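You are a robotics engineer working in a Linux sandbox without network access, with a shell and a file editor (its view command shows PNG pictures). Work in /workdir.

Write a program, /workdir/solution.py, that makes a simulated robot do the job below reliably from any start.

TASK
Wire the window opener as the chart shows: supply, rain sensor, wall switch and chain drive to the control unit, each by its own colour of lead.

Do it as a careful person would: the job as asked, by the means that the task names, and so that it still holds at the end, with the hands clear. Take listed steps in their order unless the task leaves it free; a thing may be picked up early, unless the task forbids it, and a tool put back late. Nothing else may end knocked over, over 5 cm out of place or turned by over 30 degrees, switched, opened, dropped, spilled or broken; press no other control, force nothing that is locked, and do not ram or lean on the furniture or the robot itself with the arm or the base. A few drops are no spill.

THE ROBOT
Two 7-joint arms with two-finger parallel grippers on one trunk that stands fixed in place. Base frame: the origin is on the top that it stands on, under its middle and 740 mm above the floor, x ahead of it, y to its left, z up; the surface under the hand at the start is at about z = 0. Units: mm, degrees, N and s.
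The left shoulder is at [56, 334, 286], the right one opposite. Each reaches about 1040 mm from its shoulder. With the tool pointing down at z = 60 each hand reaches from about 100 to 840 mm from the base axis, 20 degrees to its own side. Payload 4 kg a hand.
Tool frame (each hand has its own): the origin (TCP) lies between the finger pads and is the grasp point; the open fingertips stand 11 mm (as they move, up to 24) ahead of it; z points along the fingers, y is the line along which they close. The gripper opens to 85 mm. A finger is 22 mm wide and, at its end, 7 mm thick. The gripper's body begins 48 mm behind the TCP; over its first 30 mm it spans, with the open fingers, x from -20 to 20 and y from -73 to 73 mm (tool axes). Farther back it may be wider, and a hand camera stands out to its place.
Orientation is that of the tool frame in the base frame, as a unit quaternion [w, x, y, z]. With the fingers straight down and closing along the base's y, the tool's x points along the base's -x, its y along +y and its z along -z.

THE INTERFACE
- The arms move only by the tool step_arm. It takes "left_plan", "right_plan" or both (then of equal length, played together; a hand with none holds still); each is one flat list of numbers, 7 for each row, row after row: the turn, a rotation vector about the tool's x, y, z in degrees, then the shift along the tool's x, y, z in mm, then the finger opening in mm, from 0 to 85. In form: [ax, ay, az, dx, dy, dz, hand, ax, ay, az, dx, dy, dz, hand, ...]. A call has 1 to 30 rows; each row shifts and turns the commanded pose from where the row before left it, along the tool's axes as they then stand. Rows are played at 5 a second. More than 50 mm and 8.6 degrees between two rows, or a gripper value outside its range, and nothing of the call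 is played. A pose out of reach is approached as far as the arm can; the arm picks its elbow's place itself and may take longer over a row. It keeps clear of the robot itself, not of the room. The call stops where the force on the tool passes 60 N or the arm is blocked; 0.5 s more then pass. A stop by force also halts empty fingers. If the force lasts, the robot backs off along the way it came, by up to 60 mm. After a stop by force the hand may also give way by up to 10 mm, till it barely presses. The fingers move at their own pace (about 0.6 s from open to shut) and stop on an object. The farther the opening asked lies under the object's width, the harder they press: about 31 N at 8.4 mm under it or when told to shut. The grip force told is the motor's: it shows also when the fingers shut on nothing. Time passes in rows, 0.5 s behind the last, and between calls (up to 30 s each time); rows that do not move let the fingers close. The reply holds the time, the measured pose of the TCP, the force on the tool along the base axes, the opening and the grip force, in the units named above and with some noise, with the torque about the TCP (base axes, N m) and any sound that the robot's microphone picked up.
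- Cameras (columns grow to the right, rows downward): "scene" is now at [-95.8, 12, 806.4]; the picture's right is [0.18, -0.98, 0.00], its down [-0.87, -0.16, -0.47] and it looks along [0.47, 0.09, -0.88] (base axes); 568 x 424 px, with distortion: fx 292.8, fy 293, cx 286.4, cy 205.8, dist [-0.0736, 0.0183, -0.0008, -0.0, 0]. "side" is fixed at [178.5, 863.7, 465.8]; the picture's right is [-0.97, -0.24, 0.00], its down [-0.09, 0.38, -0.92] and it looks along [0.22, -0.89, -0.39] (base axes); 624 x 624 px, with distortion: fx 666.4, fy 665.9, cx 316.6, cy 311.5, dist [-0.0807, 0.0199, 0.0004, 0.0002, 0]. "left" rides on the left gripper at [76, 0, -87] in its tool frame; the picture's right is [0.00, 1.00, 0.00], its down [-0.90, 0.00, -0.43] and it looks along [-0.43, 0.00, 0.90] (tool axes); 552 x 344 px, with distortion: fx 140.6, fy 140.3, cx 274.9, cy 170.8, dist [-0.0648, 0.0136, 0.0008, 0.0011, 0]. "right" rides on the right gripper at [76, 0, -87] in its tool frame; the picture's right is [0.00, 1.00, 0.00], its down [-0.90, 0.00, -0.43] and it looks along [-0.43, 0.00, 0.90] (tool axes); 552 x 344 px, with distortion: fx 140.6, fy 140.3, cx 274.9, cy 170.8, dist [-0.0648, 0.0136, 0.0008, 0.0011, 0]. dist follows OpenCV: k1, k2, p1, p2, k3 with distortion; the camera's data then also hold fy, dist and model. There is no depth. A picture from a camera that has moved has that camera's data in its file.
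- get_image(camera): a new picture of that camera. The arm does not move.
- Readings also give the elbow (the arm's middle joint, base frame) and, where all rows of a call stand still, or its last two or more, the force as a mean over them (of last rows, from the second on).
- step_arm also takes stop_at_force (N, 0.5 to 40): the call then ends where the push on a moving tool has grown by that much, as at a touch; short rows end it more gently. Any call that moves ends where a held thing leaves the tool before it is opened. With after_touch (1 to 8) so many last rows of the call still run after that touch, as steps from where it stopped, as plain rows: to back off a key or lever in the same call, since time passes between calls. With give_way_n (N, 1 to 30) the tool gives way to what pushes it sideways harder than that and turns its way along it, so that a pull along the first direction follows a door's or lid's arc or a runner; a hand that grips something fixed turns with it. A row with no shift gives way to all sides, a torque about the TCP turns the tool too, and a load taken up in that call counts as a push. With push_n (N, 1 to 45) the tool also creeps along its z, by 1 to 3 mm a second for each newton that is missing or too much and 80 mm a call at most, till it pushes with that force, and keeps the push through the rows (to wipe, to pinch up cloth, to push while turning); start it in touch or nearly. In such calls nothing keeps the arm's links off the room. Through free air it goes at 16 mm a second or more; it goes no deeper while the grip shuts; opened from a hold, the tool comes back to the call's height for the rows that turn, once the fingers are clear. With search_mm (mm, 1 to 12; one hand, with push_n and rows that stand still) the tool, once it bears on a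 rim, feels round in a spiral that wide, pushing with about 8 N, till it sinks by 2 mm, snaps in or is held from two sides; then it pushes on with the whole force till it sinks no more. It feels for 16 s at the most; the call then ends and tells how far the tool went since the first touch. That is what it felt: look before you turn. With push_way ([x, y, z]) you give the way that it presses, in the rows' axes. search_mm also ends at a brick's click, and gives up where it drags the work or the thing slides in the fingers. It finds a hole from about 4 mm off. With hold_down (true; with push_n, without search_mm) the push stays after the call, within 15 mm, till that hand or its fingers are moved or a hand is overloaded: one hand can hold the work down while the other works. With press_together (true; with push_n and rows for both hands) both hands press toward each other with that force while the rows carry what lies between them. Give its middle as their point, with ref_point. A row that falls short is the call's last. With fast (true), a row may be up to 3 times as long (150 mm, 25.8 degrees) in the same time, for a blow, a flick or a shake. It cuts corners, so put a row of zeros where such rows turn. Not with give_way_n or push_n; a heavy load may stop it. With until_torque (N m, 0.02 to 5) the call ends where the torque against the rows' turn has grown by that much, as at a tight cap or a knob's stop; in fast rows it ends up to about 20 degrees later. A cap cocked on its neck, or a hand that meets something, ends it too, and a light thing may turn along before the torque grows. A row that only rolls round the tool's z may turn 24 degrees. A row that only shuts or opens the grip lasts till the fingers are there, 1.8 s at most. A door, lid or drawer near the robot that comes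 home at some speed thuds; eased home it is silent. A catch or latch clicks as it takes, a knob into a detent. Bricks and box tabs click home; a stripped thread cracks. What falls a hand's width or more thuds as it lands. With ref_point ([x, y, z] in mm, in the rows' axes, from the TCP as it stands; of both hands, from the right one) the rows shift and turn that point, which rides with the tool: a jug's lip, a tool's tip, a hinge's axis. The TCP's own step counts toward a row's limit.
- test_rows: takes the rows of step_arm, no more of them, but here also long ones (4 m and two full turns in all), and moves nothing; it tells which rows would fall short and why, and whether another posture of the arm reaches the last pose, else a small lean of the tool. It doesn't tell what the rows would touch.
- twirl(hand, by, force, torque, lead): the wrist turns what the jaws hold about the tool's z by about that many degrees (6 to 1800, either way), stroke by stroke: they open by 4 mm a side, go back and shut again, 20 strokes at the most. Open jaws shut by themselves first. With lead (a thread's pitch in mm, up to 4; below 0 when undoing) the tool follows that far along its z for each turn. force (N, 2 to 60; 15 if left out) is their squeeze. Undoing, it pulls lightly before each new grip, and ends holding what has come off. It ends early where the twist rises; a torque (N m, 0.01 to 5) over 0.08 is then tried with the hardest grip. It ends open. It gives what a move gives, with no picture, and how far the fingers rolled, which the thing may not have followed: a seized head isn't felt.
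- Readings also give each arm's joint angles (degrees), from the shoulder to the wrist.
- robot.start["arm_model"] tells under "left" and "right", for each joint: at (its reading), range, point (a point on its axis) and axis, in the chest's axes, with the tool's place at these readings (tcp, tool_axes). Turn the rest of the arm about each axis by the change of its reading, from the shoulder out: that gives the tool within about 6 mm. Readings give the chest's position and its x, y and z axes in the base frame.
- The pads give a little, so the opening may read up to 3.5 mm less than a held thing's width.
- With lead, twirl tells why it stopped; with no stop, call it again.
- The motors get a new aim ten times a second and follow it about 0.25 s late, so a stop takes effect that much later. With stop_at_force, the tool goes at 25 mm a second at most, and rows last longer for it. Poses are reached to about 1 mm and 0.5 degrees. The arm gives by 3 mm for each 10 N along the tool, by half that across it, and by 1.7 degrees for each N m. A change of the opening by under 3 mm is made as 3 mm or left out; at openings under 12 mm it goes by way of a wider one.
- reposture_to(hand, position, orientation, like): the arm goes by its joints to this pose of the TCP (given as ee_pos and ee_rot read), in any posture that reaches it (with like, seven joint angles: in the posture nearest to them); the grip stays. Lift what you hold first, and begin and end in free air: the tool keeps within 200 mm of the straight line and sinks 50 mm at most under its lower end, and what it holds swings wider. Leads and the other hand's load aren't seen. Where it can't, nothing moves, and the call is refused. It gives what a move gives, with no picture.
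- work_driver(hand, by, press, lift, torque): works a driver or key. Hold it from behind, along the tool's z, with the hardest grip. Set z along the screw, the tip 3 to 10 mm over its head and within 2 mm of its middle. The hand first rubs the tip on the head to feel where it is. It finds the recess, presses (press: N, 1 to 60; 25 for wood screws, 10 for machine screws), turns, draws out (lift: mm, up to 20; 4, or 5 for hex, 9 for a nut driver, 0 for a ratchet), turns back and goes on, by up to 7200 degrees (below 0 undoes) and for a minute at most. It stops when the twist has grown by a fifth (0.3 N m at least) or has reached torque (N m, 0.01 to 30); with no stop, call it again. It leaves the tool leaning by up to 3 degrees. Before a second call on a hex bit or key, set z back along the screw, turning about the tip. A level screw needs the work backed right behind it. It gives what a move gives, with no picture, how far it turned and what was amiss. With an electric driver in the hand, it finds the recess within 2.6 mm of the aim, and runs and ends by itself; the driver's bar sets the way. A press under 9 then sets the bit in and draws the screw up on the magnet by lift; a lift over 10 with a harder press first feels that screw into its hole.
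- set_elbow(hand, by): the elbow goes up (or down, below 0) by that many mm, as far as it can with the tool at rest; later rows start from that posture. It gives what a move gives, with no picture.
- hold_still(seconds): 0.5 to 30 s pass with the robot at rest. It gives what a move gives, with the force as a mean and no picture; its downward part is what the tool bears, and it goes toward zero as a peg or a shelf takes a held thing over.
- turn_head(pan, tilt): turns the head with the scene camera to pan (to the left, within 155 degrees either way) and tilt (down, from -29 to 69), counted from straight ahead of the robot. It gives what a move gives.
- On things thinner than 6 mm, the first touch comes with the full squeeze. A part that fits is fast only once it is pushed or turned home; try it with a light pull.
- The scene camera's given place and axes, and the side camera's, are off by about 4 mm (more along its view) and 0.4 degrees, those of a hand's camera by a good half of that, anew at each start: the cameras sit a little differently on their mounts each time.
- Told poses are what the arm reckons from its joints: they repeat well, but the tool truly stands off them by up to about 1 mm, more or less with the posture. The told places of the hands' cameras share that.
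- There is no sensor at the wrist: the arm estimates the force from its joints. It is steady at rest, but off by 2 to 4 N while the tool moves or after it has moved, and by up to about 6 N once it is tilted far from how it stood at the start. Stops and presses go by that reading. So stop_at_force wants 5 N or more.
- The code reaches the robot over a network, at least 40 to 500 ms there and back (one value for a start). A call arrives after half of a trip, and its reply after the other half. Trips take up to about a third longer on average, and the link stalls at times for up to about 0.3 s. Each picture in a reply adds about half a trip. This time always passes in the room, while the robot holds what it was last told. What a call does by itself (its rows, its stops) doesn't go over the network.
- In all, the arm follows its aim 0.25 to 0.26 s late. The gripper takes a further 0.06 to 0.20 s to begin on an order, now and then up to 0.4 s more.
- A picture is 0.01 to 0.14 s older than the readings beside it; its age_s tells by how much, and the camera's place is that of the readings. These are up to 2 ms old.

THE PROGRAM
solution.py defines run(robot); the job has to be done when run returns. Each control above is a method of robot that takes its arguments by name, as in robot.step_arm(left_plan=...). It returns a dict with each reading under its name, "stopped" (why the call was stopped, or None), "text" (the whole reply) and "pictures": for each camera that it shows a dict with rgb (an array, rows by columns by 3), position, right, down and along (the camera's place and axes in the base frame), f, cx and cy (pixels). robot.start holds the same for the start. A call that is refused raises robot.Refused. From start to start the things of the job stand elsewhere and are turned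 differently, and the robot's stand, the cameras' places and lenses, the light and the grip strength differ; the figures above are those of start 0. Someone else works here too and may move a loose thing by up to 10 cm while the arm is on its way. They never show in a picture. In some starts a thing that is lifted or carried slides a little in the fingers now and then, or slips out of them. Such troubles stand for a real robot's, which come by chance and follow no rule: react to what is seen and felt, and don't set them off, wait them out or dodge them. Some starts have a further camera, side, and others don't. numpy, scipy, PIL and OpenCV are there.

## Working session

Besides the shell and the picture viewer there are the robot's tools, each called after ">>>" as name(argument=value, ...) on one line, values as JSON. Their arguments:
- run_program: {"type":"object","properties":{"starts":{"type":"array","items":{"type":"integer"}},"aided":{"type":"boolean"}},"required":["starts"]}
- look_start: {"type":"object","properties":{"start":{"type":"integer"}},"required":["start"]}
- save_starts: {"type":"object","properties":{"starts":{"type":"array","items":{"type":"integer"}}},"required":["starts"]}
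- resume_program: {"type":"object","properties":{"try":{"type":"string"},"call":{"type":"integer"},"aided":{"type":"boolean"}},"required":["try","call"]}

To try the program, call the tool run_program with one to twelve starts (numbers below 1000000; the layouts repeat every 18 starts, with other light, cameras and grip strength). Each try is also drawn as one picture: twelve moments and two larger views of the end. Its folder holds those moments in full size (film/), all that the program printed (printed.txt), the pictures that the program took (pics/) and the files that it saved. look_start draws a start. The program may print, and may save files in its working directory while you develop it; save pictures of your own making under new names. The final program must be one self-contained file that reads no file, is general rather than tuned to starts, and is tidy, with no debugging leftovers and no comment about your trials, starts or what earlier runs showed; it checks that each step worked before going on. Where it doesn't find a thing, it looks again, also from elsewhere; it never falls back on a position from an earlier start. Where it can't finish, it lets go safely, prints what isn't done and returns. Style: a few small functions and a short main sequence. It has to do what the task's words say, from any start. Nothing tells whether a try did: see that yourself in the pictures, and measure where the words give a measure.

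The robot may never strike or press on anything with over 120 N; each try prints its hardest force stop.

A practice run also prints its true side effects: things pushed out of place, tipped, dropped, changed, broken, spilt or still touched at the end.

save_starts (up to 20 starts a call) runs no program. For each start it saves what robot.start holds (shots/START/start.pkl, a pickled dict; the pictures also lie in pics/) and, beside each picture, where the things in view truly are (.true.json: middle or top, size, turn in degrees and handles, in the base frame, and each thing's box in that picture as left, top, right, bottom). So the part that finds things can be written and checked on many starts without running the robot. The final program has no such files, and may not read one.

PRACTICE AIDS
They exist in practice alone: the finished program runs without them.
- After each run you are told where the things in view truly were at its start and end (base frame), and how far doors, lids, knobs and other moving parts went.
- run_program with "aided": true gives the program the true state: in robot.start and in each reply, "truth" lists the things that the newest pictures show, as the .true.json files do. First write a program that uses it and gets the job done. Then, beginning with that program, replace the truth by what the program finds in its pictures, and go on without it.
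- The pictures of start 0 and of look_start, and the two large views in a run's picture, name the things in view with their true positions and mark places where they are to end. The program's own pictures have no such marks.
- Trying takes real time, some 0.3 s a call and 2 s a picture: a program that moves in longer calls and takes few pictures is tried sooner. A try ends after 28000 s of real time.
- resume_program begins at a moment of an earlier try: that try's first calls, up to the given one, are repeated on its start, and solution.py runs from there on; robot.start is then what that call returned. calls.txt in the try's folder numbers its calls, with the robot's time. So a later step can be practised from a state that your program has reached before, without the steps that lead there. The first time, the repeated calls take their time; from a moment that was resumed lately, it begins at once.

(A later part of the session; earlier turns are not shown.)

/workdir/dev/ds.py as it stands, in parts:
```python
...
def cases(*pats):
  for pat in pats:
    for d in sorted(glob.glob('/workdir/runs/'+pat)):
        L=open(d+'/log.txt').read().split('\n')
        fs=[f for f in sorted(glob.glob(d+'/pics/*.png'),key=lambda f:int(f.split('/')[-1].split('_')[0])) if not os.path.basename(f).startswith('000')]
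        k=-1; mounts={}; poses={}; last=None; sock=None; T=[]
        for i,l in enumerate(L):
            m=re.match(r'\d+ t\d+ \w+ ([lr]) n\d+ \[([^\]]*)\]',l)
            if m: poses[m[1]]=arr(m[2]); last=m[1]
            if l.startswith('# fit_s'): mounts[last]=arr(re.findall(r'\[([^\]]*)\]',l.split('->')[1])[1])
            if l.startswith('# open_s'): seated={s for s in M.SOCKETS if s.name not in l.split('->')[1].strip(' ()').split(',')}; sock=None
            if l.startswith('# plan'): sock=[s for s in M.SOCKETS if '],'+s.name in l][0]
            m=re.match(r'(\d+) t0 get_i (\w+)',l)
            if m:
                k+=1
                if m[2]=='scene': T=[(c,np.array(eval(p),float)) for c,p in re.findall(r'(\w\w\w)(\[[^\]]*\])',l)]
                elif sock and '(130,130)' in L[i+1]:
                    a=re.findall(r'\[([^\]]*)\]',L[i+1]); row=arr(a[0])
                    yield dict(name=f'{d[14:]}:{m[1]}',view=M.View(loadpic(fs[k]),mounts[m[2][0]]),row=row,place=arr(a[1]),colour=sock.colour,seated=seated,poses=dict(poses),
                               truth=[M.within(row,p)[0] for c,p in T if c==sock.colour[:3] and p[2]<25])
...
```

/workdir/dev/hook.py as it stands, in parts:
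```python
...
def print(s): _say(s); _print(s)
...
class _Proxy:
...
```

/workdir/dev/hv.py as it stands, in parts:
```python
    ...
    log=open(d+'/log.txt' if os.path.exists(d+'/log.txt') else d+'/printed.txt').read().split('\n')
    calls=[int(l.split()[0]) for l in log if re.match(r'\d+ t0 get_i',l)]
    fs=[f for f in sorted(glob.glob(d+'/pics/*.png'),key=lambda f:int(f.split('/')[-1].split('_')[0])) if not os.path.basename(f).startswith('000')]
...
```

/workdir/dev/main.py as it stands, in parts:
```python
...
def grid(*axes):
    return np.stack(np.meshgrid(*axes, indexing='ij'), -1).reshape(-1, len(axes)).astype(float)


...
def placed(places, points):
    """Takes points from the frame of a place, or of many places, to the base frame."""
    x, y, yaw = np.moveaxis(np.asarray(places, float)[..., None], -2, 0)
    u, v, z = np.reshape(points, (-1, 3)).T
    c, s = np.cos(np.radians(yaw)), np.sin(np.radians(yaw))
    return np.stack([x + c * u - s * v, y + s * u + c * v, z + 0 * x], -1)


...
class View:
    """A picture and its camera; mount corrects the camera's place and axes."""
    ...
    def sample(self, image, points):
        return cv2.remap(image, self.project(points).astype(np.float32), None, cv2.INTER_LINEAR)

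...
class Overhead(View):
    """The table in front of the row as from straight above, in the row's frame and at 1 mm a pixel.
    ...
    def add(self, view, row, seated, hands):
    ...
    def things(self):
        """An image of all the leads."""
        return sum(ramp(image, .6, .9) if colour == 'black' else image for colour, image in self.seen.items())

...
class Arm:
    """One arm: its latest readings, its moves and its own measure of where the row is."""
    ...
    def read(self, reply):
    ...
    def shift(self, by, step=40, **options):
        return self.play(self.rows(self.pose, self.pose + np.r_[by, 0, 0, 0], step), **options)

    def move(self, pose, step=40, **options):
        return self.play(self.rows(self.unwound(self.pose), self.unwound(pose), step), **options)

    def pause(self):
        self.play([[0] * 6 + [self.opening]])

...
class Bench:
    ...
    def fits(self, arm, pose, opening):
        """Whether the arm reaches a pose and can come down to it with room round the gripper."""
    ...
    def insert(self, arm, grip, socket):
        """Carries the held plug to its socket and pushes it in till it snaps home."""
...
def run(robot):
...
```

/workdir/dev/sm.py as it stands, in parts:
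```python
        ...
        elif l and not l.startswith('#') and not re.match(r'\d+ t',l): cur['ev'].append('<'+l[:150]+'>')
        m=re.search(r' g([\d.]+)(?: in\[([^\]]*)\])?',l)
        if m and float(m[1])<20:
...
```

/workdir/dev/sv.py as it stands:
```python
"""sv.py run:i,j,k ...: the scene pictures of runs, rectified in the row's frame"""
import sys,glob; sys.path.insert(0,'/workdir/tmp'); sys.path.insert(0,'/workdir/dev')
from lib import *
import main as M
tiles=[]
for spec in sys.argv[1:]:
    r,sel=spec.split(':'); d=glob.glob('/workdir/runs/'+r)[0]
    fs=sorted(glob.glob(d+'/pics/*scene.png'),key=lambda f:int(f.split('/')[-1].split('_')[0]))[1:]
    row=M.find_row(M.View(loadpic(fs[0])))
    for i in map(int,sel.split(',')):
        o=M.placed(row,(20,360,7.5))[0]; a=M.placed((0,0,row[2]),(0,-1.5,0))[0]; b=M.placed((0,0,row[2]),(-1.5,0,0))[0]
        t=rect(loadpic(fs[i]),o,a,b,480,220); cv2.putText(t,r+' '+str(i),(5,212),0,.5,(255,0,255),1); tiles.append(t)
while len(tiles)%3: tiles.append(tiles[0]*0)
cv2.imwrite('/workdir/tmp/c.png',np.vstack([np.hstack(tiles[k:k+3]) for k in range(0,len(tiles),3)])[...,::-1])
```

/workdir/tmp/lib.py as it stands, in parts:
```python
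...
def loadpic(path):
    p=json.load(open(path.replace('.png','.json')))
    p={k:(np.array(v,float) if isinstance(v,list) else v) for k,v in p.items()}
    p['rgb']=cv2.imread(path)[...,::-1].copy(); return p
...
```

```bash
cd /workdir/dev; python3 sm.py '014_start5' '014_start10' 014_start15 014_start0 014_start9 014_start14| cut -c1-230 | grep -v "^     (" | awk '!(/q1\.[23][0-9] (drawn )?snap( press)?$/ && !/r-?(16|20)/)'; python3 sm.py '014_start[138]' | grep -E "r-?(16|20)"
```

```text
== 014_start5
  27 supply r [-216  130  -53] -4,0,r0,t12,o24 in[ 3 -1 20] mv1 g15.1/14.9 F20 q1.33 search snap press
  52 POWER  r [-252  100  -81] -4,0,r0,t12,o24 in[ 5  0 20] mv1 g15.1/14.9 F12 q1.18 q1.18 q1.18 snap press
 130 SWITCH r [ -91 -102  108] -4,180,r0,t0,o24 in[-5  0 17] mv1 g14.9/14.9 F3 q1.36 lay
 176 wall s r [-199  -70  109] -4,180,r0,t-12,o24 q1.34 <yellow lead: the fingers came down on something>
 188 wall s r [-198  -71  110] -4,180,r0,t-12,o24 q1.32 <yellow lead: the fingers came down on something>
 200 wall s r [-199  -70  109] 8,180,r0,t-12,o24 q1.36 <yellow lead: the fingers came down on something>
 214 wall s r [-198  -70  109] -16,180,r0,t-12,o24 q1.34 <yellow lead: the fingers came down on something>
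 226 wall s r [-198  -71  110] -26,180,r0,t-12,o24 q1.35 <yellow lead: the fingers came down on something>
 240 wall s r [-199  -70  111] -4,180,r0,t-12,o24 q1.34 <yellow lead: the fingers came down on something>
 252 wall s r [-199  -71  111] 8,180,r0,t-12,o24 q1.33 <yellow lead: the fingers came down on something>
 264 wall s r [-199  -70  110] -16,180,r0,t-12,o24 q1.34 <yellow lead: the fingers came down on something>
 278 wall s r [-199  -70  109] -26,180,r0,t-12,o24 q1.35 <yellow lead: the fingers came down on something>
 290 wall s r [-199  -70  109] -4,180,r0,t-12,o24 q1.34 <yellow lead: the fingers came down on something>
 302 wall s r [-199  -70  109] 8,180,r0,t-12,o24 q1.34 <yellow lead: the fingers came down on something>
 316 wall s r [-199  -70  109] -38,180,r0,t-12,o24 q1.32 <yellow lead: the fingers came down on something>
 328 wall s r [-198  -71  110] -16,180,r0,t-12,o24 q1.34 <yellow lead: the fingers came down on something>
 340 wall s r [-199  -70  109] -26,180,r0,t-12,o24 q1.32 <yellow lead: the fingers came down on something>
 352 wall s r [-199  -71  111] -50,180,r0,t0,o24 q1.31 <yellow lead: the fingers came down on something>
 366 wall s r [-199  -70  109] 16,180,r0,t-12,o24 q1.33 <yellow lead: the fingers came down on something>
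 380 wall s r [-199  -70  109] -4,180,r0,t-12,o24 q1.32 <yellow lead: the fingers came down on something>
 392 wall s r [-199  -70  109] -38,180,r0,t-12,o24 q1.34 <yellow lead: the fingers came down on something>
 404 chain  r [-263  -68  106] -4,180,r0,t-12,o24 in[-5  0 20] mv1 g15.1/14.9 F21 q1.14 q1.13 q1.05 search snap press
 441 MOTOR  r [-206 -142  104] -4,180,r0,t0,o24 in[-5  0 17] mv0 g15.1/14.9 F3 q1.25 lay
 457 MOTOR  r [-248 -127  115] -4,180,r0,t-12,o24 in[-5  0 20] mv1 g14.9/14.9 F20 q1.16 q1.13 snap press
 487  <not done: the yellow lead is not plugged into wall switch>
== 014_start10
 104 rain s l [-99  88 -99] -4,0,r0,t12,o24 in[ 5  0 21] mv1 g14.8/14.8 F16 q1.28 q1.32 sweep20 snap press
 164 wall s r [-73 -25  75] -4,0,r0,t12,o24 q- q1.36 ! in row 1 (right): the arm was blocked <yellow lead: the hand did not get to its pose>
 278  
== 014_start15
 130 RAIN   r [-99  91 -47] -4,0,r0,t12,o24 in[ 6  0 20] mv2 g14.8/15.1 F37 SCAN q0.90 q1.17 q1.03 snap press
 213  q- q- q- <yellow lead: the plug is not where it was seen>
 224  q- q- q- <yellow lead: the plug is not where it was seen>
 235  pop SCAN <yellow lead: no loose plug was found within reach>
 283 POWER  l [-110   19  -28] -4,0,r0,t12,o24 in[ 2 -1 20] mv1 g15.1/14.8 F21 q1.23 sweep28 snap press
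 337 wall s r [ -85 -195   83] 0,0,r0,t12,o24 in[ 2  0 19] mv1 g14.8/14.8 F15 q1.35 drawn sweep-36 snap press
 413  
== 014_start0
 102 RAIN   r [-32 165 -90] -4,180,r-20,t-12,o24 in[-5 -2 27] mv1 g16.7/16.0 F18 q1.35 search snap press
 127 rain s l [-67  49  -9] -4,0,r0,t12,o24 in[15  0 23] mv1 g15.2/14.8 F6 q1.22 drawn sweep36 lay <blue lead: the plug slipped or its lead caught>
 148 rain s l [-64  73 -13] -4,0,r0,t12,o24 in[ 4  0 23] mv4 g15.2/15.2 F20 q0.97 q1.25 drawn sweep28 snap press
 186 wall s r [-104   -7  122] -4,0,r0,t12,o24 in[ 6  1 21] mv1 g15.2/14.8 F11 q1.14 q1.14 q1.10 snap press
 244 chain  r [-214 -112   83] 0,0,r0,t12,o24 in[ 1  1 20] mv1 g14.8/14.8 F17 q1.22 sweep20 snap press
 296  
== 014_start9
 127 RAIN   l [-42  66 -81] -50,0,r0,t0,o24 in[52  0 18] mv34 g3.2/3.2 F4 q1.23 lay
 146 RAIN   l [-54  68 -36] -8,0,r8,t22,o24 in[11  1 29] mv0 g15.7/15.7 F5 q1.06 q1.14 q1.02 lay <blue lead: the plug slipped or its lead caught>
 171 RAIN   l [-69  27 -29] -4,0,r0,t12,o24 in[ 6  0 25] mv5 g15.7/14.8 F9 q1.25 search snap press
 241 chain  l [-159 -167   64] -4,0,r0,t12,o24 in[ 4  0 19] mv2 g15.1/14.8 F13 q1.28 q1.32 sweep12 snap press ! in row 4 (left): the arm was blocked
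 295  
== 014_start14
  78 POWER  r [-206  152  -77] -4,180,r0,t-12,o24 in[-5  0 21] mv1 g14.7/14.7 F24 q1.16 q1.16 q1.12 search snap press
 133 rain s l [-55  53  -6] -4,0,r0,t12,o24 in[16  0 22] mv1 g15.2/14.7 F7 q1.26 sweep20 search lay <blue lead: the plug did not snap in>
 187 SWITCH l [ -32 -168   79] -8,0,r-16,t12,o24 in[10 -2 28] mv2 g16.1/15.6 F18 q1.25 snap press
 289  
  99 rain s l [-40   3 -86] -4,0,r16,t12,o24 in[ 6  1 26] mv1 g15.6/15.6 F11 q1.28 snap press
 147 SWITCH r [ -49 -146  102] -4,0,r-16,t12,o24 in[ 6  0 26] mv1 g15.6/15.6 F11 q1.29 snap press
```

```bash
cd /workdir/runs; sed -n '/^176 t/,/^188 t/p' 014_start5/log.txt | cut -c1-200 | grep -v "# plugs\|# clutter"; echo; sed -n '/^164 t/,/^182 t/p' 014_start10/log.txt | cut -c1-220| grep -v "# clutter"; echo; grep -n "stopped" 014_start15/log.txt 014_start10/log.txt 014_start9/log.txt| grep -v ": force" | cut -c1-220; grep -n "pop" 014_start15/log.txt | cut -c1-220
```

```text
176 t0 get_i scene red[463, 75, 38] red[250, 75, 38] blu[511, 77, 38] blu[365, 76, 38] yel[604, -110, 8] yel[559, 77, 38] bla[602, -175, 8] bla[589, -130, 8]
# open_sockets () -> (wall switch,chain drive,MOTOR)
# plan ((right),[-202.3 -74.5 106.9],wall switch) -> (right,G(-4,180,r0,t-12,o24,d19.7),G(-4,180,r12,t-12,o24,d19.7))
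177 t368 step_ r n13 [574.2 -122.9 133.6 17.2 -0.3 -12.5] F[1 1 -1] g24.0
178 t370 step_ r n1 [573.7 -124.7 134.4 17.1 -0.2 -12.3] F[0 1 0] g24.0
179 t0 get_i right
# inspect (right,G(-4,180,r0,t-12,o24,d19.7),[-202.3 -74.5 106.9],yellow) -> ([-198.9 -69.8 109.4],.)
# plan ((right),[-198.9 -69.8 109.4],wall switch,.) -> (right,G(-4,180,r0,t-12,o24,d19.7),G(-4,180,r12,t-12,o24,d19.7))
180 t371 step_ r n1 [574.6 -119.2 120.2 19.5 -0. -12. ] F[0 0 -1] g24.0
181 t372 step_ r n1 [574.1 -119.1 119.6 19.4 0.1 -12. ] F[0 0 -1] g24.0
182 t373 step_ r n4 [574.7 -120.1 66.7 19.5 -0. -12.1] F[0 1 1] g24.0
183 t374 step_ r n1 [574.7 -120. 66.9 19.4 0.1 -12. ] F[1 1 1] g24.0
184 t378 step_ r n21 [574.4 -120.1 41.2 19.5 -0. -12.1] F[0 0 1] g24.0 stop_at_force stopped in row 17 (right): force
185 t379 step_ r n1 [574.6 -119.8 42.1 19.4 0.1 -12. ] F[1 1 0] g24.0
186 t381 step_ r n5 [573.8 -119.8 136. 19.4 0.1 -12. ] F[1 1 0] g24.0
187 t385 step_ r n13 [411.9 -477. 429.1 -21.8 -0. -0.1] F[1 1 0] g24.0 j[-23 10 -1 74 0 97 1]
yellow lead: the fingers came down on something
188 t0 get_i scene red[463, 75, 38] red[250, 75, 38] blu[511, 77, 38] blu[365, 76, 38] yel[604, -110, 8] yel[559, 77, 38] bla[602, -175, 8] bla[590, -130, 8]

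164 t0 get_i scene red[423, 85, 40] red[424, 299, 38] blu[427, 185, 38] blu[427, 39, 38] yel[320, 4, 8] yel[366, -8, 8] bla[229, -150, 8] bla[277, -142, 8]
# plugs (red) -> ()
# plugs (blue) -> ()
# plugs (yellow) -> ([-120.8 -14.2 73.8] q1.03,[-73.8 -24.9 72.5] q1.00)
# plugs (black) -> ([-212.2 -167.7 100.1] q1.15,[-164.4 -159.8 99.4] q1.13)
# open_sockets () -> (wall switch,SWITCH,chain drive,MOTOR)
# plan ((left,right),[-120.8 -14.2 73.8],wall switch) -> (right,G(-4,0,r0,t12,o24,d19.7),G(-4,0,r0,t12,o24,d19.7))
# plan ((left,right),[-73.8 -24.9 72.5],wall switch) -> (right,G(-4,0,r0,t12,o24,d19.7),G(-4,0,r0,t12,o24,d19.7))
165 t324 step_ r n10 [384.4 8.9 122. 48. 0.7 17.7] F[2 14 -14] g36.0 stops so far: 3, the hardest at 73 N / stopped in row 8 (right): the force on the tool passed its limit at 66 N (the readings are from after the stop)
166 t324 step_ r n1 [382.8 10.7 120.8 48.8 1.5 18. ] F[3 16 -14] g24.4 stops so far: 3, the hardest at 73 N
167 t0 get_i right
# plugs (yellow,[-73.8 -24.9 72.5],(60,60)) -> ()
168 t327 step_ r n8 [297.7 106.9 152.1 0.2 -0.3 0.2] F[3 -1 -4] g23.6 stops so far: 3, the hardest at 73 N
169 t328 step_ r n1 [297.7 106.8 152.6 0.3 -0.2 0.1] F[3 -1 -4] g23.6 stops so far: 3, the hardest at 73 N
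170 t0 get_i right
# plugs (yellow,[-73.8 -24.9 72.5],(60,60)) -> ([-73.2 -24.7 75. ] q1.36,[-120. -12.1 76.2] q1.31)
# inspect (right,G(-4,0,r0,t12,o24,d19.7),[-73.8 -24.9 72.5],yellow) -> ([-73.2 -24.7 75. ],.)
# plan ((right),[-73.2 -24.7 75. ],wall switch,.) -> (right,G(-4,0,r0,t12,o24,d19.7),G(-4,0,r0,t12,o24,d19.7))
171 t331 step_ r n11 [364.1 -1.1 123. 75.1 -0.2 14.5] F[5 24 -6] g23.6 stops so far: 3, the hardest at 73 N
172 t332 step_ r n1 [364.5 -1.6 123.4 74.8 -0.1 14.5] F[4 24 -6] g23.6 stops so far: 3, the hardest at 73 N
173 t333 step_ r n1 [366.4 -5.3 122.2 75.3 0.1 14.2] F[5 32 -9] g23.6 stops so far: 3, the hardest at 73 N
174 t334 step_ r n1 [366.4 -5.7 122.1 75.3 0. 14.1] F[6 32 -9] g23.6 stops so far: 3, the hardest at 73 N
175 t335 step_ r n1 [367.2 -0. 124.6 74.8 -0.1 15.6] F[1 9 -3] g23.6 stops so far: 4, the hardest at 73 N / stopped in row 1 (right): the arm was blocked
176 t336 step_ r n1 [367.4 -0.3 124.3 75.1 0. 15.2] F[1 9 -3] g23.6 stops so far: 4, the hardest at 73 N
177 t336 step_ r n1 [367.1 1.3 134.1 75.1 -0.1 15.6] F[2 13 -5] g23.6 stops so far: 4, the hardest at 73 N
178 t338 step_ r n15 [388.3 -8.9 179.3 62.3 1.2 23.9] F[0 2 -4] g23.6 stops so far: 5, the hardest at 100 N / stopped in row 4 (right): the force on the tool passed its limit at 100 N (the readings are from after the sto
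179 t342 repos r n0 [409.8 -477. 430. -22.3 0.1 -0. ] F[0 -1 0] g23.6 j[-25 9 -2 74 0 97 0] stops so far: 5, the hardest at 100 N
yellow lead: the hand did not get to its pose
180 t0 get_i scene red[422, 88, 37] red[423, 301, 37] blu[427, 185, 38] blu[427, 39, 38] yel[320, 4, 8] yel[366, -8, 8] bla[229, -150, 8] bla[277, -142, 8]
# plugs (red) -> ()
# plugs (blue) -> ()
# plugs (yellow) -> ([-120.8 -14.8 73.8] q1.04,[-73.6 -24.4 72.5] q0.99)
# plugs (black) -> ([-212.2 -167.6 100. ] q1.17,[-164.4 -160.6 99.4] q1.13)
# open_sockets () -> (wall switch,SWITCH,chain drive,MOTOR)
# plan ((left,right),[-120.8 -14.8 73.8],wall switch) -> (right,G(-4,0,r0,t12,o24,d19.7),G(-4,0,r0,t12,o24,d19.7))
# plan ((left,right),[-73.6 -24.4 72.5],wall switch) -> (right,G(-4,0,r0,t12,o24,d19.7),G(-4,0,r0,t12,o24,d19.7))
181 t346 step_ r n14 [353.6 -42.4 134.1 72.8 0.1 11.5] F[0 0 0] g23.6 stops so far: 5, the hardest at 100 N
182 t347 step_ r n1 [354.1 -43.3 134. 72.6 0.1 11.7] F[0 0 0] g23.6 stops so far: 5, the hardest at 100 N

014_start15/log.txt:282:211 t415 step_ r n17 [395.3 60.2 96.2 0.4 5.3 5.6] F[-2 6 -6] g38.4 stops so far: 1, the hardest at 61 N / stopped in row 4 (right): the force on the tool passed its limit at 61 N (the readings ar
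014_start15/log.txt:283:212 t416 repos r n0 [409.6 50.4 96.6 2.6 3.9 4.2] F[-8 12 -14] g28.8 j[29 41 -29 95 28 45 -68] stops so far: 2, the hardest at 67 N / stopped (right): the force on the tool passed its limit at 67 
014_start15/log.txt:358:261 t482 step_ r n8 [388.4 44.7 104.7 4. 10.6 5.9] F[0 13 -11] g29.1 stops so far: 3, the hardest at 77 N / stopped in row 4 (right): the force on the tool passed its limit at 77 N (the readings a
014_start15/log.txt:361:264 t485 step_ r n5 [370.1 32.7 121.1 3.1 10.8 5.5] F[-1 -1 0] g24.4 heard: pop / stops so far: 4, the hardest at 77 N / stopped in row 4 (right): the force on the tool passed its limit at 67 N (t
014_start10/log.txt:230:162 t319 step_ r n15 [383.1 9. 118.2 2.5 3.8 19.7] F[-2 14 -15] g36.4 stops so far: 1, the hardest at 64 N / stopped in row 5 (right): the force on the tool passed its limit at 64 N (the readings 
014_start10/log.txt:231:163 t321 repos r n0 [420.9 -0.7 106.7 3.7 1.2 17.3] F[-7 10 -13] g43.2 j[38 32 -16 109 40 33 -80] stops so far: 2, the hardest at 73 N / stopped (right): the force on the tool passed its limit at 
014_start10/log.txt:240:165 t324 step_ r n10 [384.4 8.9 122. 48. 0.7 17.7] F[2 14 -14] g36.0 stops so far: 3, the hardest at 73 N / stopped in row 8 (right): the force on the tool passed its limit at 66 N (the readings a
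014_start10/log.txt:255:175 t335 step_ r n1 [367.2 -0. 124.6 74.8 -0.1 15.6] F[1 9 -3] g23.6 stops so far: 4, the hardest at 73 N / stopped in row 1 (right): the arm was blocked
014_start10/log.txt:258:178 t338 step_ r n15 [388.3 -8.9 179.3 62.3 1.2 23.9] F[0 2 -4] g23.6 stops so far: 5, the hardest at 100 N / stopped in row 4 (right): the force on the tool passed its limit at 100 N (the reading
014_start9/log.txt:285:190 t360 step_ l n5 [412.9 39.1 57.7 -0.3 0.1 10.6] F[-1 -1 0] g14.8 in[6.5 0.1 20.2] push_n,search_mm,push_way the left tool went since the first touch: [7.6, 0.2, 0.8] / stopped in row 5 (left): 
014_start9/log.txt:413:269 t510 step_ l n4 [411.4 -245.6 102.3 0.2 1.6 11. ] F[-2 -1 -4] g24.1 stops so far: 1 / stopped in row 4 (left): the arm was blocked
361:264 t485 step_ r n5 [370.1 32.7 121.1 3.1 10.8 5.5] F[-1 -1 0] g24.4 heard: pop / stops so far: 4, the hardest at 77 N / stopped in row 4 (right): the force on the tool passed its limit at 67 N (the readings are from
```

```bash
cd /workdir/runs; sed -n '/^155 t/,/^163 t/p' 014_start10/log.txt | cut -c1-150 | grep -v "^# "; echo; sed -n '/^207 t/,/^213 t/p' 014_start15/log.txt | cut -c1-150| grep -v "^# "; echo; sed -n '/^266 t/,/^270 t/p' 014_start9/log.txt | cut -c1-150| grep -v "^# "; python3 ../dev/sm.py 014_start10 014_start15 | cut -c1-120 | sed -n '6,8p;18,22p'; cd ../dev; python3 sv.py 014_start10:3,4,5 014_start15:4,5,6
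```

```text
155 t308 step_ r n5 [400.6 39.8 57.9 0.4 0. 31.9] F[-14 -3 2] g15.2 in[6.8 0.9 27.7]
156 t310 step_ r n5 [401.2 39.8 58.5 0.4 -0.2 31.6] F[-18 -4 2] g15.2 in[7. 0.9 28.4]
157 t311 step_ r n5 [402.4 39.7 58.2 0.3 0. 31.6] F[-24 -4 3] g15.2 in[7. 0.8 28. ]
158 t313 step_ r n5 [406.4 39.5 57.8 0.3 -0.2 32. ] F[-21 -3 0] g15.2 in[7. 0.5 27.7] heard: snap
159 t314 step_ r n4 [406.3 39.2 57.6 0.4 0.1 32.5] F[-4 2 -5] g14.8 in[6.9 0.4 27.7]
160 t316 step_ r n2 [406.1 39.2 57.5 0.4 0. 32.5] F[-1 -1 -2] g24.0
161 t317 step_ r n4 [402. 38.9 124.5 0.5 -1.1 32.2] F[-4 6 -20] g24.4
162 t319 step_ r n15 [383.1 9. 118.2 2.5 3.8 19.7] F[-2 14 -15] g36.4 stops so far: 1, the hardest at 64 N / stopped in row 5 (right): the force on th
163 t321 repos r n0 [420.9 -0.7 106.7 3.7 1.2 17.3] F[-7 10 -13] g43.2 j[38 32 -16 109 40 33 -80] stops so far: 2, the hardest at 73 N / stopped (righ

207 t408 step_ r n5 [416.8 88.7 57.1 0. 0.5 12.2] F[-35 -4 1] g14.8 in[5.7 -0.1 21.8] heard: snap
208 t410 step_ r n6 [416.5 88.5 56.9 -0.2 0.8 13.2] F[-11 3 -5] g15.1 in[5.7 -0.3 21.8]
209 t412 step_ r n2 [416.3 88.5 56.8 -0.1 0.8 13.1] F[-2 -1 -1] g24.1
210 t413 step_ r n4 [406.4 88.8 110.8 0.8 -1.1 12.1] F[-14 13 -32] g25.2
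211 t415 step_ r n17 [395.3 60.2 96.2 0.4 5.3 5.6] F[-2 6 -6] g38.4 stops so far: 1, the hardest at 61 N / stopped in row 4 (right): the force on the 
212 t416 repos r n0 [409.6 50.4 96.6 2.6 3.9 4.2] F[-8 12 -14] g28.8 j[29 41 -29 95 28 45 -68] stops so far: 2, the hardest at 67 N / stopped (right):
213 t0 get_i scene red[423, 135, 40] red[424, 349, 38] blu[427, 89, 37] blu[427, 235, 38] yel[355, -128, 8] yel[403, -133, 8] bla[242, 56, 8] bla[284,

266 t506 step_ l n5 [415.7 -255. 57.5 -0.1 -0.2 11.7] F[-13 2 2] g14.8 in[5.2 -0.1 21. ] heard: snap
267 t507 step_ l n3 [415.6 -254.9 57.3 -0. -0.5 12.1] F[-5 -1 0] g14.8 in[5.2 -0.1 20.8]
268 t508 step_ l n2 [415.5 -255. 57.5 -0. -0.5 12.1] F[0 -1 0] g24.1
269 t510 step_ l n4 [411.4 -245.6 102.3 0.2 1.6 11. ] F[-2 -1 -4] g24.1 stops so far: 1 / stopped in row 4 (left): the arm was blocked
270 t515 step_ l n20 [410.9 477.4 432. 21.9 -0.2 0.2] F[0 -2 1] g24.1 j[-6 9 21 74 -3 97 5] stops so far: 1
 104 rain s l [-99  88 -99] -4,0,r0,t12,o24 in[ 5  0 21] mv1 g14.8/14.8 F16 q1.28 q1.32 sweep20 snap press
 133 RAIN   r [-53  80 -72] -8,0,r0,t32,o21 in[ 7  0 27] mv1 g15.2/14.8 F24 q- q1.24 snap press
 164 wall s r [-73 -25  75] -4,0,r0,t12,o24 q- q1.36 ! in row 1 (right): the arm was blocked <yellow lead: the hand did 
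  77 POWER  r [-273   64  -90] -4,180,r0,t-12,o24 in[-4  0 20] mv1 g14.8/15.1 F19 q1.37 snap press
 103 rain s l [-49 100 -69] -4,0,r0,t12,o24 in[ 5  0 20] mv1 g15.1/14.8 F16 q1.28 drawn snap press
 130 RAIN   r [-99  91 -47] -4,0,r0,t12,o24 in[ 6  0 20] mv2 g14.8/15.1 F37 SCAN q0.90 q1.17 q1.03 snap press
 213  q- q- q- <yellow lead: the plug is not where it was seen>
 224  q- q- q- <yellow lead: the plug is not where it was seen>
```

View /workdir/tmp/c.png

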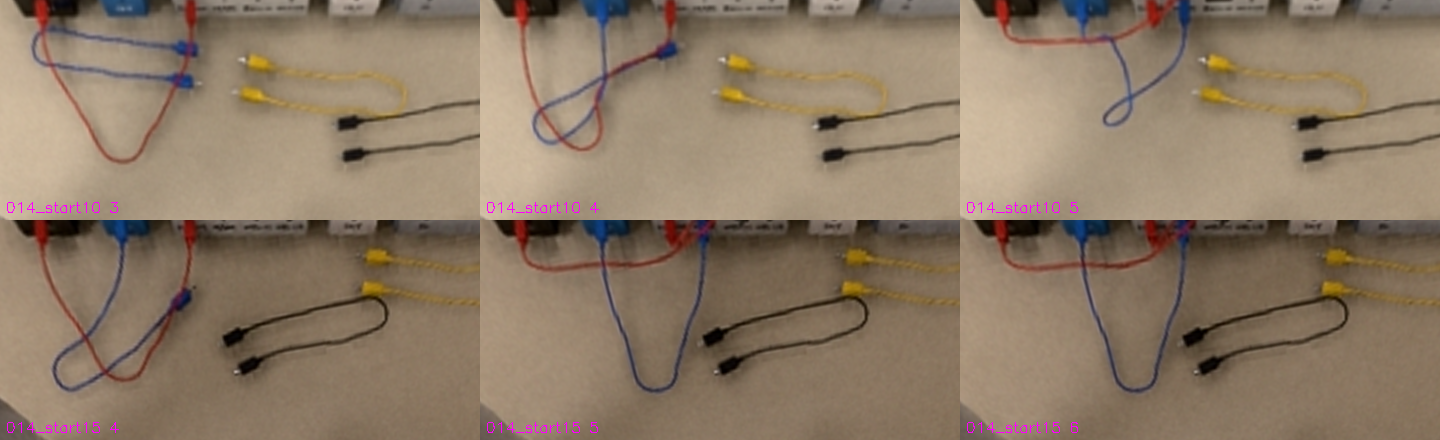

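View /workdir/runs/014_start5/film.png

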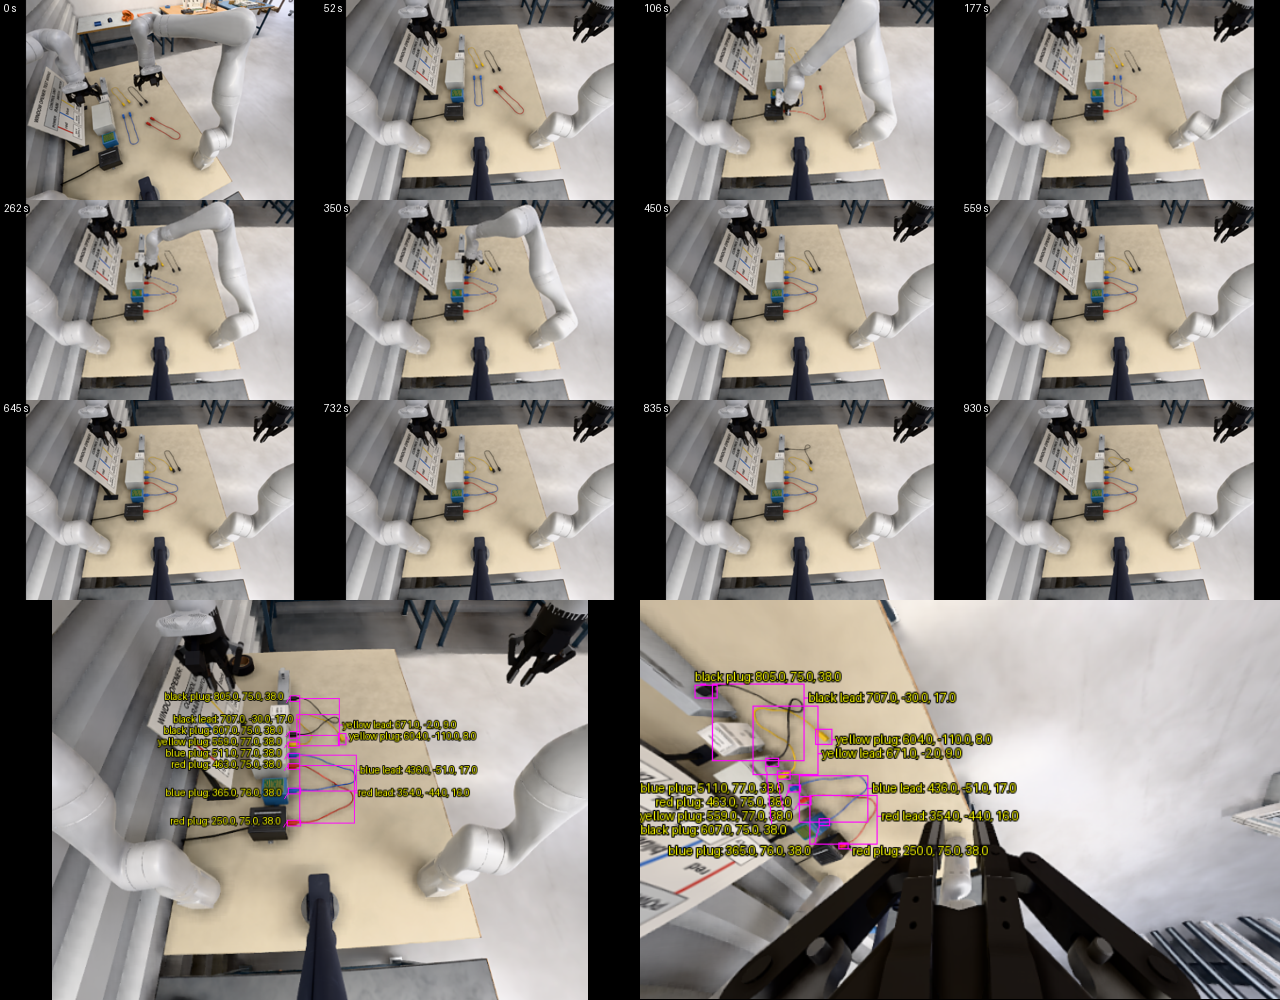

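```bash
cd /workdir/dev; sed -n '/^176 t/,/^188 t/p' ../runs/014_start5/log.txt | grep "# clutter"; cat > t17.py <<'EOF'
import sys,glob,re,os; sys.path.insert(0,'/workdir/tmp'); sys.path.insert(0,'/workdir/dev')
from lib import *
import main as M
def arr(s): return np.array([float(x) for x in s.split()])
tiles=[]
for spec in sys.argv[1:]:
    d,n,c=spec.split(':'); c=[float(x) for x in c.split(',')]; d='/workdir/runs/'+d
    L=open(d+'/log.txt').read().split('\n'); calls=[l.split()[0] for l in L if re.match(r'\d+ t0 get_i',l)]
    fs=[f for f in sorted(glob.glob(d+'/pics/*.png'),key=lambda f:int(f.split('/')[-1].split('_')[0])) if not os.path.basename(f).startswith('000')]
    f=fs[calls.index(n)]; fits=[re.findall(r'\[([^\]]*)\]',l.split('->')[1]) for l in L if l.startswith('# fit_s')]
    fit=fits[0 if 'left' in f else -1]; row=arr(fit[0]); v=M.View(loadpic(f),arr(fit[1]))
    Q=M.grid(np.arange(c[0]+70,c[0]-70,-.5),np.arange(c[1]+70,c[1]-70,-.5),[7.5])
    o=M.Overhead(); o.add(v,row,[],[])
    tiles+=[v.sample(v.rgb,M.placed(row,Q).reshape(280,280,3)).astype(np.uint8),np.dstack([np.clip(o.sample(i,Q.reshape(280,280,3)),0,1)*255 for i in (o.things(),o.things(),o.seen['black'])]).astype(np.uint8)]
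while len(tiles)%4 and len(tiles)>4: tiles.append(tiles[0]*0)
cv2.imwrite('/workdir/tmp/c.png',np.vstack([np.hstack(tiles[k:k+4]) for k in range(0,len(tiles),4)])[...,::-1])
EOF
grep -n "get_i [lr]" ../runs/014_start15/log.txt | sed -n '22,30p' | cut -c1-40 | tr '\n' ' '; sed -n '/^133 t/,/^155 t/p' ../runs/014_start10/log.txt | cut -c1-130 | grep -v "^# pl"; python3 t17.py 014_start5:179:-199,-70 014_start10:136:-53,80
```

```text
# clutter 16:18/18 8:19/19 0:19/19 -4:19/19 -8:18/18 -16:17/17 -26:16/16 -38:16/16 -50:16/16
208:151 t0 get_i left 211:154 t0 get_i left 216:159 t0 get_i right 219:162 t0 get_i right 222:165 t0 get_i right 225:168 t0 get_i right 228:171 t0 get_i right 231:174 t0 get_i right 234:177 t0 get_i right 133 t0 get_i scene red[424, 88, 38] red[425, 300, 38] blu[427, 185, 38] blu[387, 95, 8] yel[320, 4, 8] yel[366, -8, 8] bla[229, -1
# open_sockets () -> (RAIN,wall switch,SWITCH,chain drive,MOTOR)
134 t271 step_ r n17 [368.3 122.6 136.5 -59.7 -0.1 31.8] F[0 0 0] g29.6
135 t272 step_ r n1 [368. 122.5 135.7 -59.5 -0.2 31.8] F[0 0 -1] g29.6
136 t0 get_i right
137 t275 step_ r n10 [315.5 217.5 150.2 -0.3 0. 0.2] F[0 -1 -1] g29.6
138 t276 step_ r n1 [315.5 217.3 150. -0.2 0. 0.2] F[1 -1 -1] g29.6
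139 t0 get_i right
# clutter 16:0/0 8:0/0 0:0/0 -4:0/0 -8:0/0 -16:0/0 -26:0/0 -38:0/0 -50:0/0
# inspect (right,G(-8,0,r0,t32,o24,d23.2),[-53.4 77. -60. ],blue) -> ([-53. 80.1 -72.5],.)
140 t280 step_ r n12 [380.6 115.7 119.9 -72.5 0.1 31.7] F[1 0 0] g20.8 in[-9.5 -32.9 90.5]
141 t281 step_ r n1 [380.5 115.8 119.5 -72.2 0.1 31.8] F[1 0 0] g20.8 in[-9.2 -32.8 90.3]
142 t281 step_ r n1 [380.8 114.8 120.5 -72.2 -0.1 32.2] F[1 0 0] g20.8 in[-11.3 -33. 90.4]
143 t282 step_ r n1 [380.8 114.8 120.5 -72.2 -0.1 32.2] F[1 0 0] g20.8 in[-11.3 -33. 90.4]
144 t284 step_ r n4 [379.7 114.6 66.9 -72.7 0. 32. ] F[2 0 0] g20.8 in[-13.5 -1.1 61. ]
145 t284 step_ r n1 [379.6 114.7 67.3 -72.7 -0. 31.9] F[2 0 0] g20.8 in[-13.5 -1.2 61.4]
146 t289 step_ r n21 [380.3 114.2 27.2 -72.1 0. 32. ] F[0 0 2] g20.8 in[7.1 -0.5 27.1] stop_at_force
# entry -8
# straddle (right,G(-8,0,r0,t32,o21,d23.2),[-53. 80.1 -72.5],.) -> False
147 t290 step_ r n2 [380.1 114.5 27.4 -72.3 -0.2 32.5] F[0 0 2] g15.2 in[6.8 0.3 27.3]
148 t293 step_ r n7 [379.8 114.7 82.6 -72.3 -0.2 32.5] F[0 0 -1] g15.2 in[7.7 0.3 28.1] stop_at_force
# pick (right,G(-8,0,r0,t32,o21,d23.2),[-53. 80.1 -72.5],.) -> G(-8,0,r0,t32,o21,d23.6)
149 t297 step_ r n11 [366.1 39.9 81.8 0.6 0.5 31.7] F[-1 3 -3] g15.2 in[7.4 1.3 27.8] stop_at_force
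150 t298 step_ r n3 [366.7 37.8 58.9 0.1 -0.5 32.3] F[0 0 0] g15.2 in[7.4 0.7 28.2]
151 t299 step_ r n2 [386.4 39.3 57.6 -0. 0. 32.2] F[0 0 0] g15.2 in[7. 0.3 27.6]
152 t300 step_ r n1 [386.3 39.3 57.8 -0. 0. 32.2] F[0 0 -1] g15.2 in[7. 0.3 27.8]
153 t305 step_ r n22 [400.2 40. 57.8 0. -0.3 32. ] F[-2 -1 -1] g15.2 in[7.1 0.9 27.8] stop_at_force stopped in row 22 (right): for
154 t306 step_ r n5 [400.3 39.7 58. -0. 0.4 31.7] F[-8 -3 1] g15.2 in[7.1 0.8 27.9]
155 t308 step_ r n5 [400.6 39.8 57.9 0.4 0. 31.9] F[-14 -3 2] g15.2 in[6.8 0.9 27.7]
```

View /workdir/tmp/c.png

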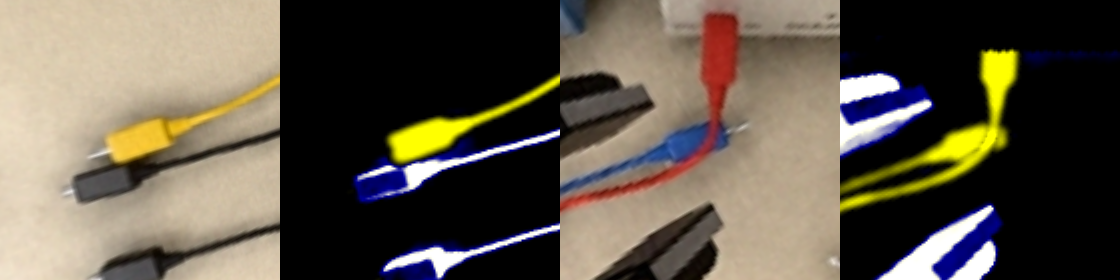

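```bash
cd /workdir/dev; cat > exp.sh <<'EOF'
#!/bin/bash
cd /workdir/dev; (cat main.py; sed '/^_wire = wire/,$d' hook.py; cat $1; printf '\ndef run(robot):\n    try: exp(_Proxy(robot))\n    except Exception: print(_tb.format_exc()[-600:])\n') > ../solution.py
EOF
chmod +x exp.sh; cat > e1.py <<'EOF'
def exp(robot):
    a = Arm(robot, 'right'); l = Arm(robot, 'left')
    a.opening = 24
    robot.get_image(camera='right')
    print(str(a.shift((0, 0, 78), 8, stop_at_force=8)))
    a.pause()
    robot.get_image(camera='right')
    robot.get_image(camera='scene')
    # the other hand looks on from behind
    l.move(np.r_[250, 170, 200, -35, 0, 30]); l.move(np.r_[290, 130, 70, -30, 0, 60]); l.pause()
    robot.get_image(camera='left')
EOF
./exp.sh e1.py
```

```text
(no output)
```

>>> resume_program(try="014_start15", call=209)

```text
start 15: the program ran to its end; ended at 421 s after 9 calls; force stops 0; side effects: opn red lead is still touched; picture: runs/015_start15/film.png
truly, at the start (base frame, mm): red lead middle [188.0, 260.0, 3.0]; red plug middle [167.0, 129.0, 8.0], turned -92.0 degrees; red plug middle [215.0, 130.0, 8.0], turned -87.0 degrees; blue lead middle [321.0, 279.0, 3.0]; blue plug middle [346.0, 146.0, 8.0], turned -52.0 degrees; blue plug middle [391.0, 163.0, 8.0], turned -79.0 degrees; yellow lead middle [364.0, -263.0, 3.0]; yellow plug middle [355.0, -128.0, 8.0], turned -100.0 degrees; yellow plug middle [403.0, -133.0, 8.0], turned -92.0 degrees; black lead middle [304.0, -56.0, 3.0]; black plug middle [242.0, 56.0, 8.0], turned -79.0 degrees; black plug middle [284.0, 79.0, 8.0], turned 104.0 degrees
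truly, at the end (base frame, mm): red lead middle [362.0, 195.0, 39.0]; red plug middle [424.0, 136.0, 39.0], turned -13.0 degrees; red plug middle [424.0, 349.0, 38.0], turned -94.0 degrees; blue lead middle [299.0, 164.0, 16.0]; blue plug middle [427.0, 89.0, 37.0], turned -155.0 degrees; blue plug middle [427.0, 235.0, 38.0], turned 158.0 degrees; yellow lead middle [364.0, -263.0, 3.0]; yellow plug middle [355.0, -128.0, 8.0], turned -100.0 degrees; yellow plug middle [403.0, -133.0, 8.0], turned -92.0 degrees; black lead middle [304.0, -56.0, 3.0]; black plug middle [242.0, 56.0, 8.0], turned -79.0 degrees; black plug middle [284.0, 79.0, 8.0], turned 104.0 degrees
False
```

```bash
cd /workdir/runs/015_start15; cut -c1-170 log.txt; ls pics; python3 - <<'EOF'
import cv2,glob,numpy as np
fs=[f for f in sorted(glob.glob('pics/*.png')) if 'scene' not in f and not f.startswith('pics/000')]
T=[cv2.resize(cv2.imread(f)[40:290,150:400],None,fx=2,fy=2,interpolation=cv2.INTER_CUBIC) for f in fs[-3:]]
cv2.imwrite('/workdir/tmp/c.png',np.hstack(T))
EOF
```

```text
1 t0 get_i right
2 t414 step_ r n10 [416.8 89. 68.4 0.2 0.4 14.3] F[-4 0 0] g24.1 stop_at_force stopped in row 3 (right): force
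False
3 t415 step_ r n1 [416.8 88.9 68.4 0.2 0.4 14.3] F[-4 0 0] g24.1
4 t0 get_i right
5 t0 get_i scene
6 t418 step_ l n11 [268.4 203.5 225.8 -28.6 0.2 26.7] F[1 0 0] g23.5 left hand out of reach, approached as far as the arm can: row 10 (row 10: joint 4 at its end (1 is at
7 t419 step_ l n5 [268.8 203.4 225.9 -28.6 0.1 26.6] F[1 0 0] g23.5 left hand out of reach, approached as far as the arm can: row 1 (row 1: joint 4 at its end (1 is at th
8 t420 step_ l n1 [268.8 203.4 226. -28.6 0.1 26.6] F[1 0 0] g23.5
9 t0 get_i left
247_right.json
247_right.png
250_right.json
250_right.png
251_scene.json
251_scene.png
255_left.json
255_left.png
```

View /workdir/tmp/c.png

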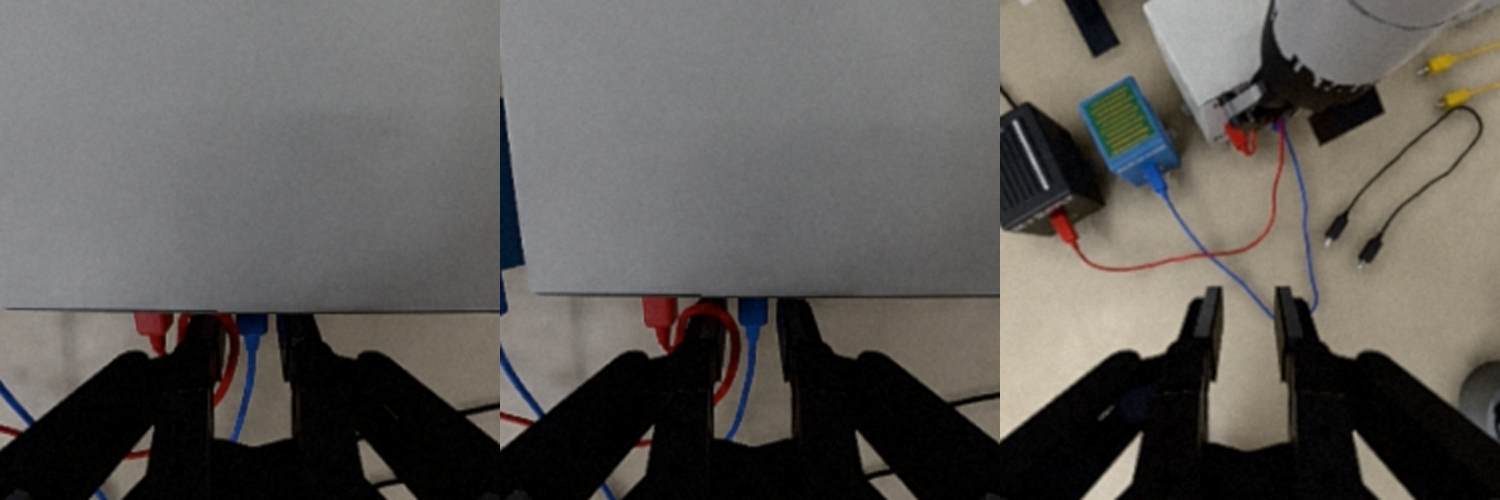

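```bash
cd /workdir/dev; cat > e1.py <<'EOF'
def exp(robot):
    a = Arm(robot, 'right')
    a.opening = 24
    print(str(a.shift((-36, 0, 0), 6, stop_at_force=10)))
    robot.get_image(camera='right')
    print(str(a.shift((0, 0, 40), 8, stop_at_force=10)))
    robot.get_image(camera='right')
    print(str(a.shift((0, 0, 40), 8, stop_at_force=10)))
    robot.get_image(camera='right')
    print(str(a.shift((0, 0, 60), 8, stop_at_force=10)))
    robot.get_image(camera='right')
EOF
./exp.sh e1.py; cat > hp.py <<'EOF'
import cv2,glob,numpy as np,sys
R=[]
for d in sys.argv[1:]:
    d='/workdir/runs/'+d; print(''.join(l[:150].rstrip()+'\n' for l in open(d+'/log.txt') if 'get_i' not in l))
    fs=[f for f in sorted(glob.glob(d+'/pics/*.png')) if 'scene' not in f and '/000' not in f][:4]
    T=[cv2.resize(cv2.imread(f)[80:280,160:390],None,fx=1.5,fy=1.5,interpolation=cv2.INTER_CUBIC) for f in fs]
    R.append(np.hstack(T+[T[0]*0]*(4-len(T))))
cv2.imwrite('/workdir/tmp/c.png',np.vstack(R))
EOF
```

```text
(no output)
```

>>> resume_program(try="014_start15", call=209)

```text
start 15: the program ran to its end; ended at 424 s after 8 calls; force stops 0; side effects: none; picture: runs/016_start15/film.png
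truly, at the start (base frame, mm): red lead middle [188.0, 260.0, 3.0]; red plug middle [167.0, 129.0, 8.0], turned -92.0 degrees; red plug middle [215.0, 130.0, 8.0], turned -87.0 degrees; blue lead middle [321.0, 279.0, 3.0]; blue plug middle [346.0, 146.0, 8.0], turned -52.0 degrees; blue plug middle [391.0, 163.0, 8.0], turned -79.0 degrees; yellow lead middle [364.0, -263.0, 3.0]; yellow plug middle [355.0, -128.0, 8.0], turned -100.0 degrees; yellow plug middle [403.0, -133.0, 8.0], turned -92.0 degrees; black lead middle [304.0, -56.0, 3.0]; black plug middle [242.0, 56.0, 8.0], turned -79.0 degrees; black plug middle [284.0, 79.0, 8.0], turned 104.0 degrees
truly, at the end (base frame, mm): red lead middle [340.0, 197.0, 36.0]; red plug middle [424.0, 137.0, 39.0], turned -5.0 degrees; red plug middle [424.0, 349.0, 38.0], turned -94.0 degrees; blue lead middle [299.0, 164.0, 16.0]; blue plug middle [427.0, 89.0, 38.0], turned -152.0 degrees; blue plug middle [427.0, 235.0, 38.0], turned 158.0 degrees; yellow lead middle [364.0, -263.0, 3.0]; yellow plug middle [355.0, -128.0, 8.0], turned -100.0 degrees; yellow plug middle [403.0, -133.0, 8.0], turned -92.0 degrees; black lead middle [304.0, -56.0, 3.0]; black plug middle [242.0, 56.0, 8.0], turned -79.0 degrees; black plug middle [284.0, 79.0, 8.0], turned 104.0 degrees
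True
True
True
True
```

>>> resume_program(try="014_start10", call=160)

```text
start 10: the program ran to its end; ended at 324 s after 8 calls; force stops 0; side effects: opn red lead is still touched; picture: runs/017_start10/film.png
truly, at the start (base frame, mm): red lead middle [139.0, 119.0, 3.0]; red plug middle [166.0, -11.0, 8.0], turned -60.0 degrees; red plug middle [210.0, 7.0, 8.0], turned 100.0 degrees; blue lead middle [384.0, 229.0, 3.0]; blue plug middle [341.0, 101.0, 8.0], turned -81.0 degrees; blue plug middle [388.0, 94.0, 8.0], turned -108.0 degrees; yellow lead middle [324.0, -133.0, 3.0]; yellow plug middle [320.0, 4.0, 8.0], turned -98.0 degrees; yellow plug middle [366.0, -8.0, 8.0], turned 82.0 degrees; black lead middle [274.0, -275.0, 3.0]; black plug middle [229.0, -150.0, 8.0], turned -101.0 degrees; black plug middle [277.0, -142.0, 8.0], turned -77.0 degrees
truly, at the end (base frame, mm): red lead middle [351.0, 145.0, 57.0]; red plug middle [424.0, 86.0, 40.0], turned -6.0 degrees; red plug middle [425.0, 300.0, 38.0], turned -91.0 degrees; blue lead middle [309.0, 113.0, 24.0]; blue plug middle [427.0, 185.0, 38.0], turned -114.0 degrees; blue plug middle [427.0, 39.0, 38.0], turned 137.0 degrees; yellow lead middle [324.0, -133.0, 3.0]; yellow plug middle [320.0, 4.0, 8.0], turned -98.0 degrees; yellow plug middle [366.0, -8.0, 8.0], turned 82.0 degrees; black lead middle [274.0, -275.0, 3.0]; black plug middle [229.0, -150.0, 8.0], turned -101.0 degrees; black plug middle [277.0, -142.0, 8.0], turned -77.0 degrees
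True
False
False
False
```

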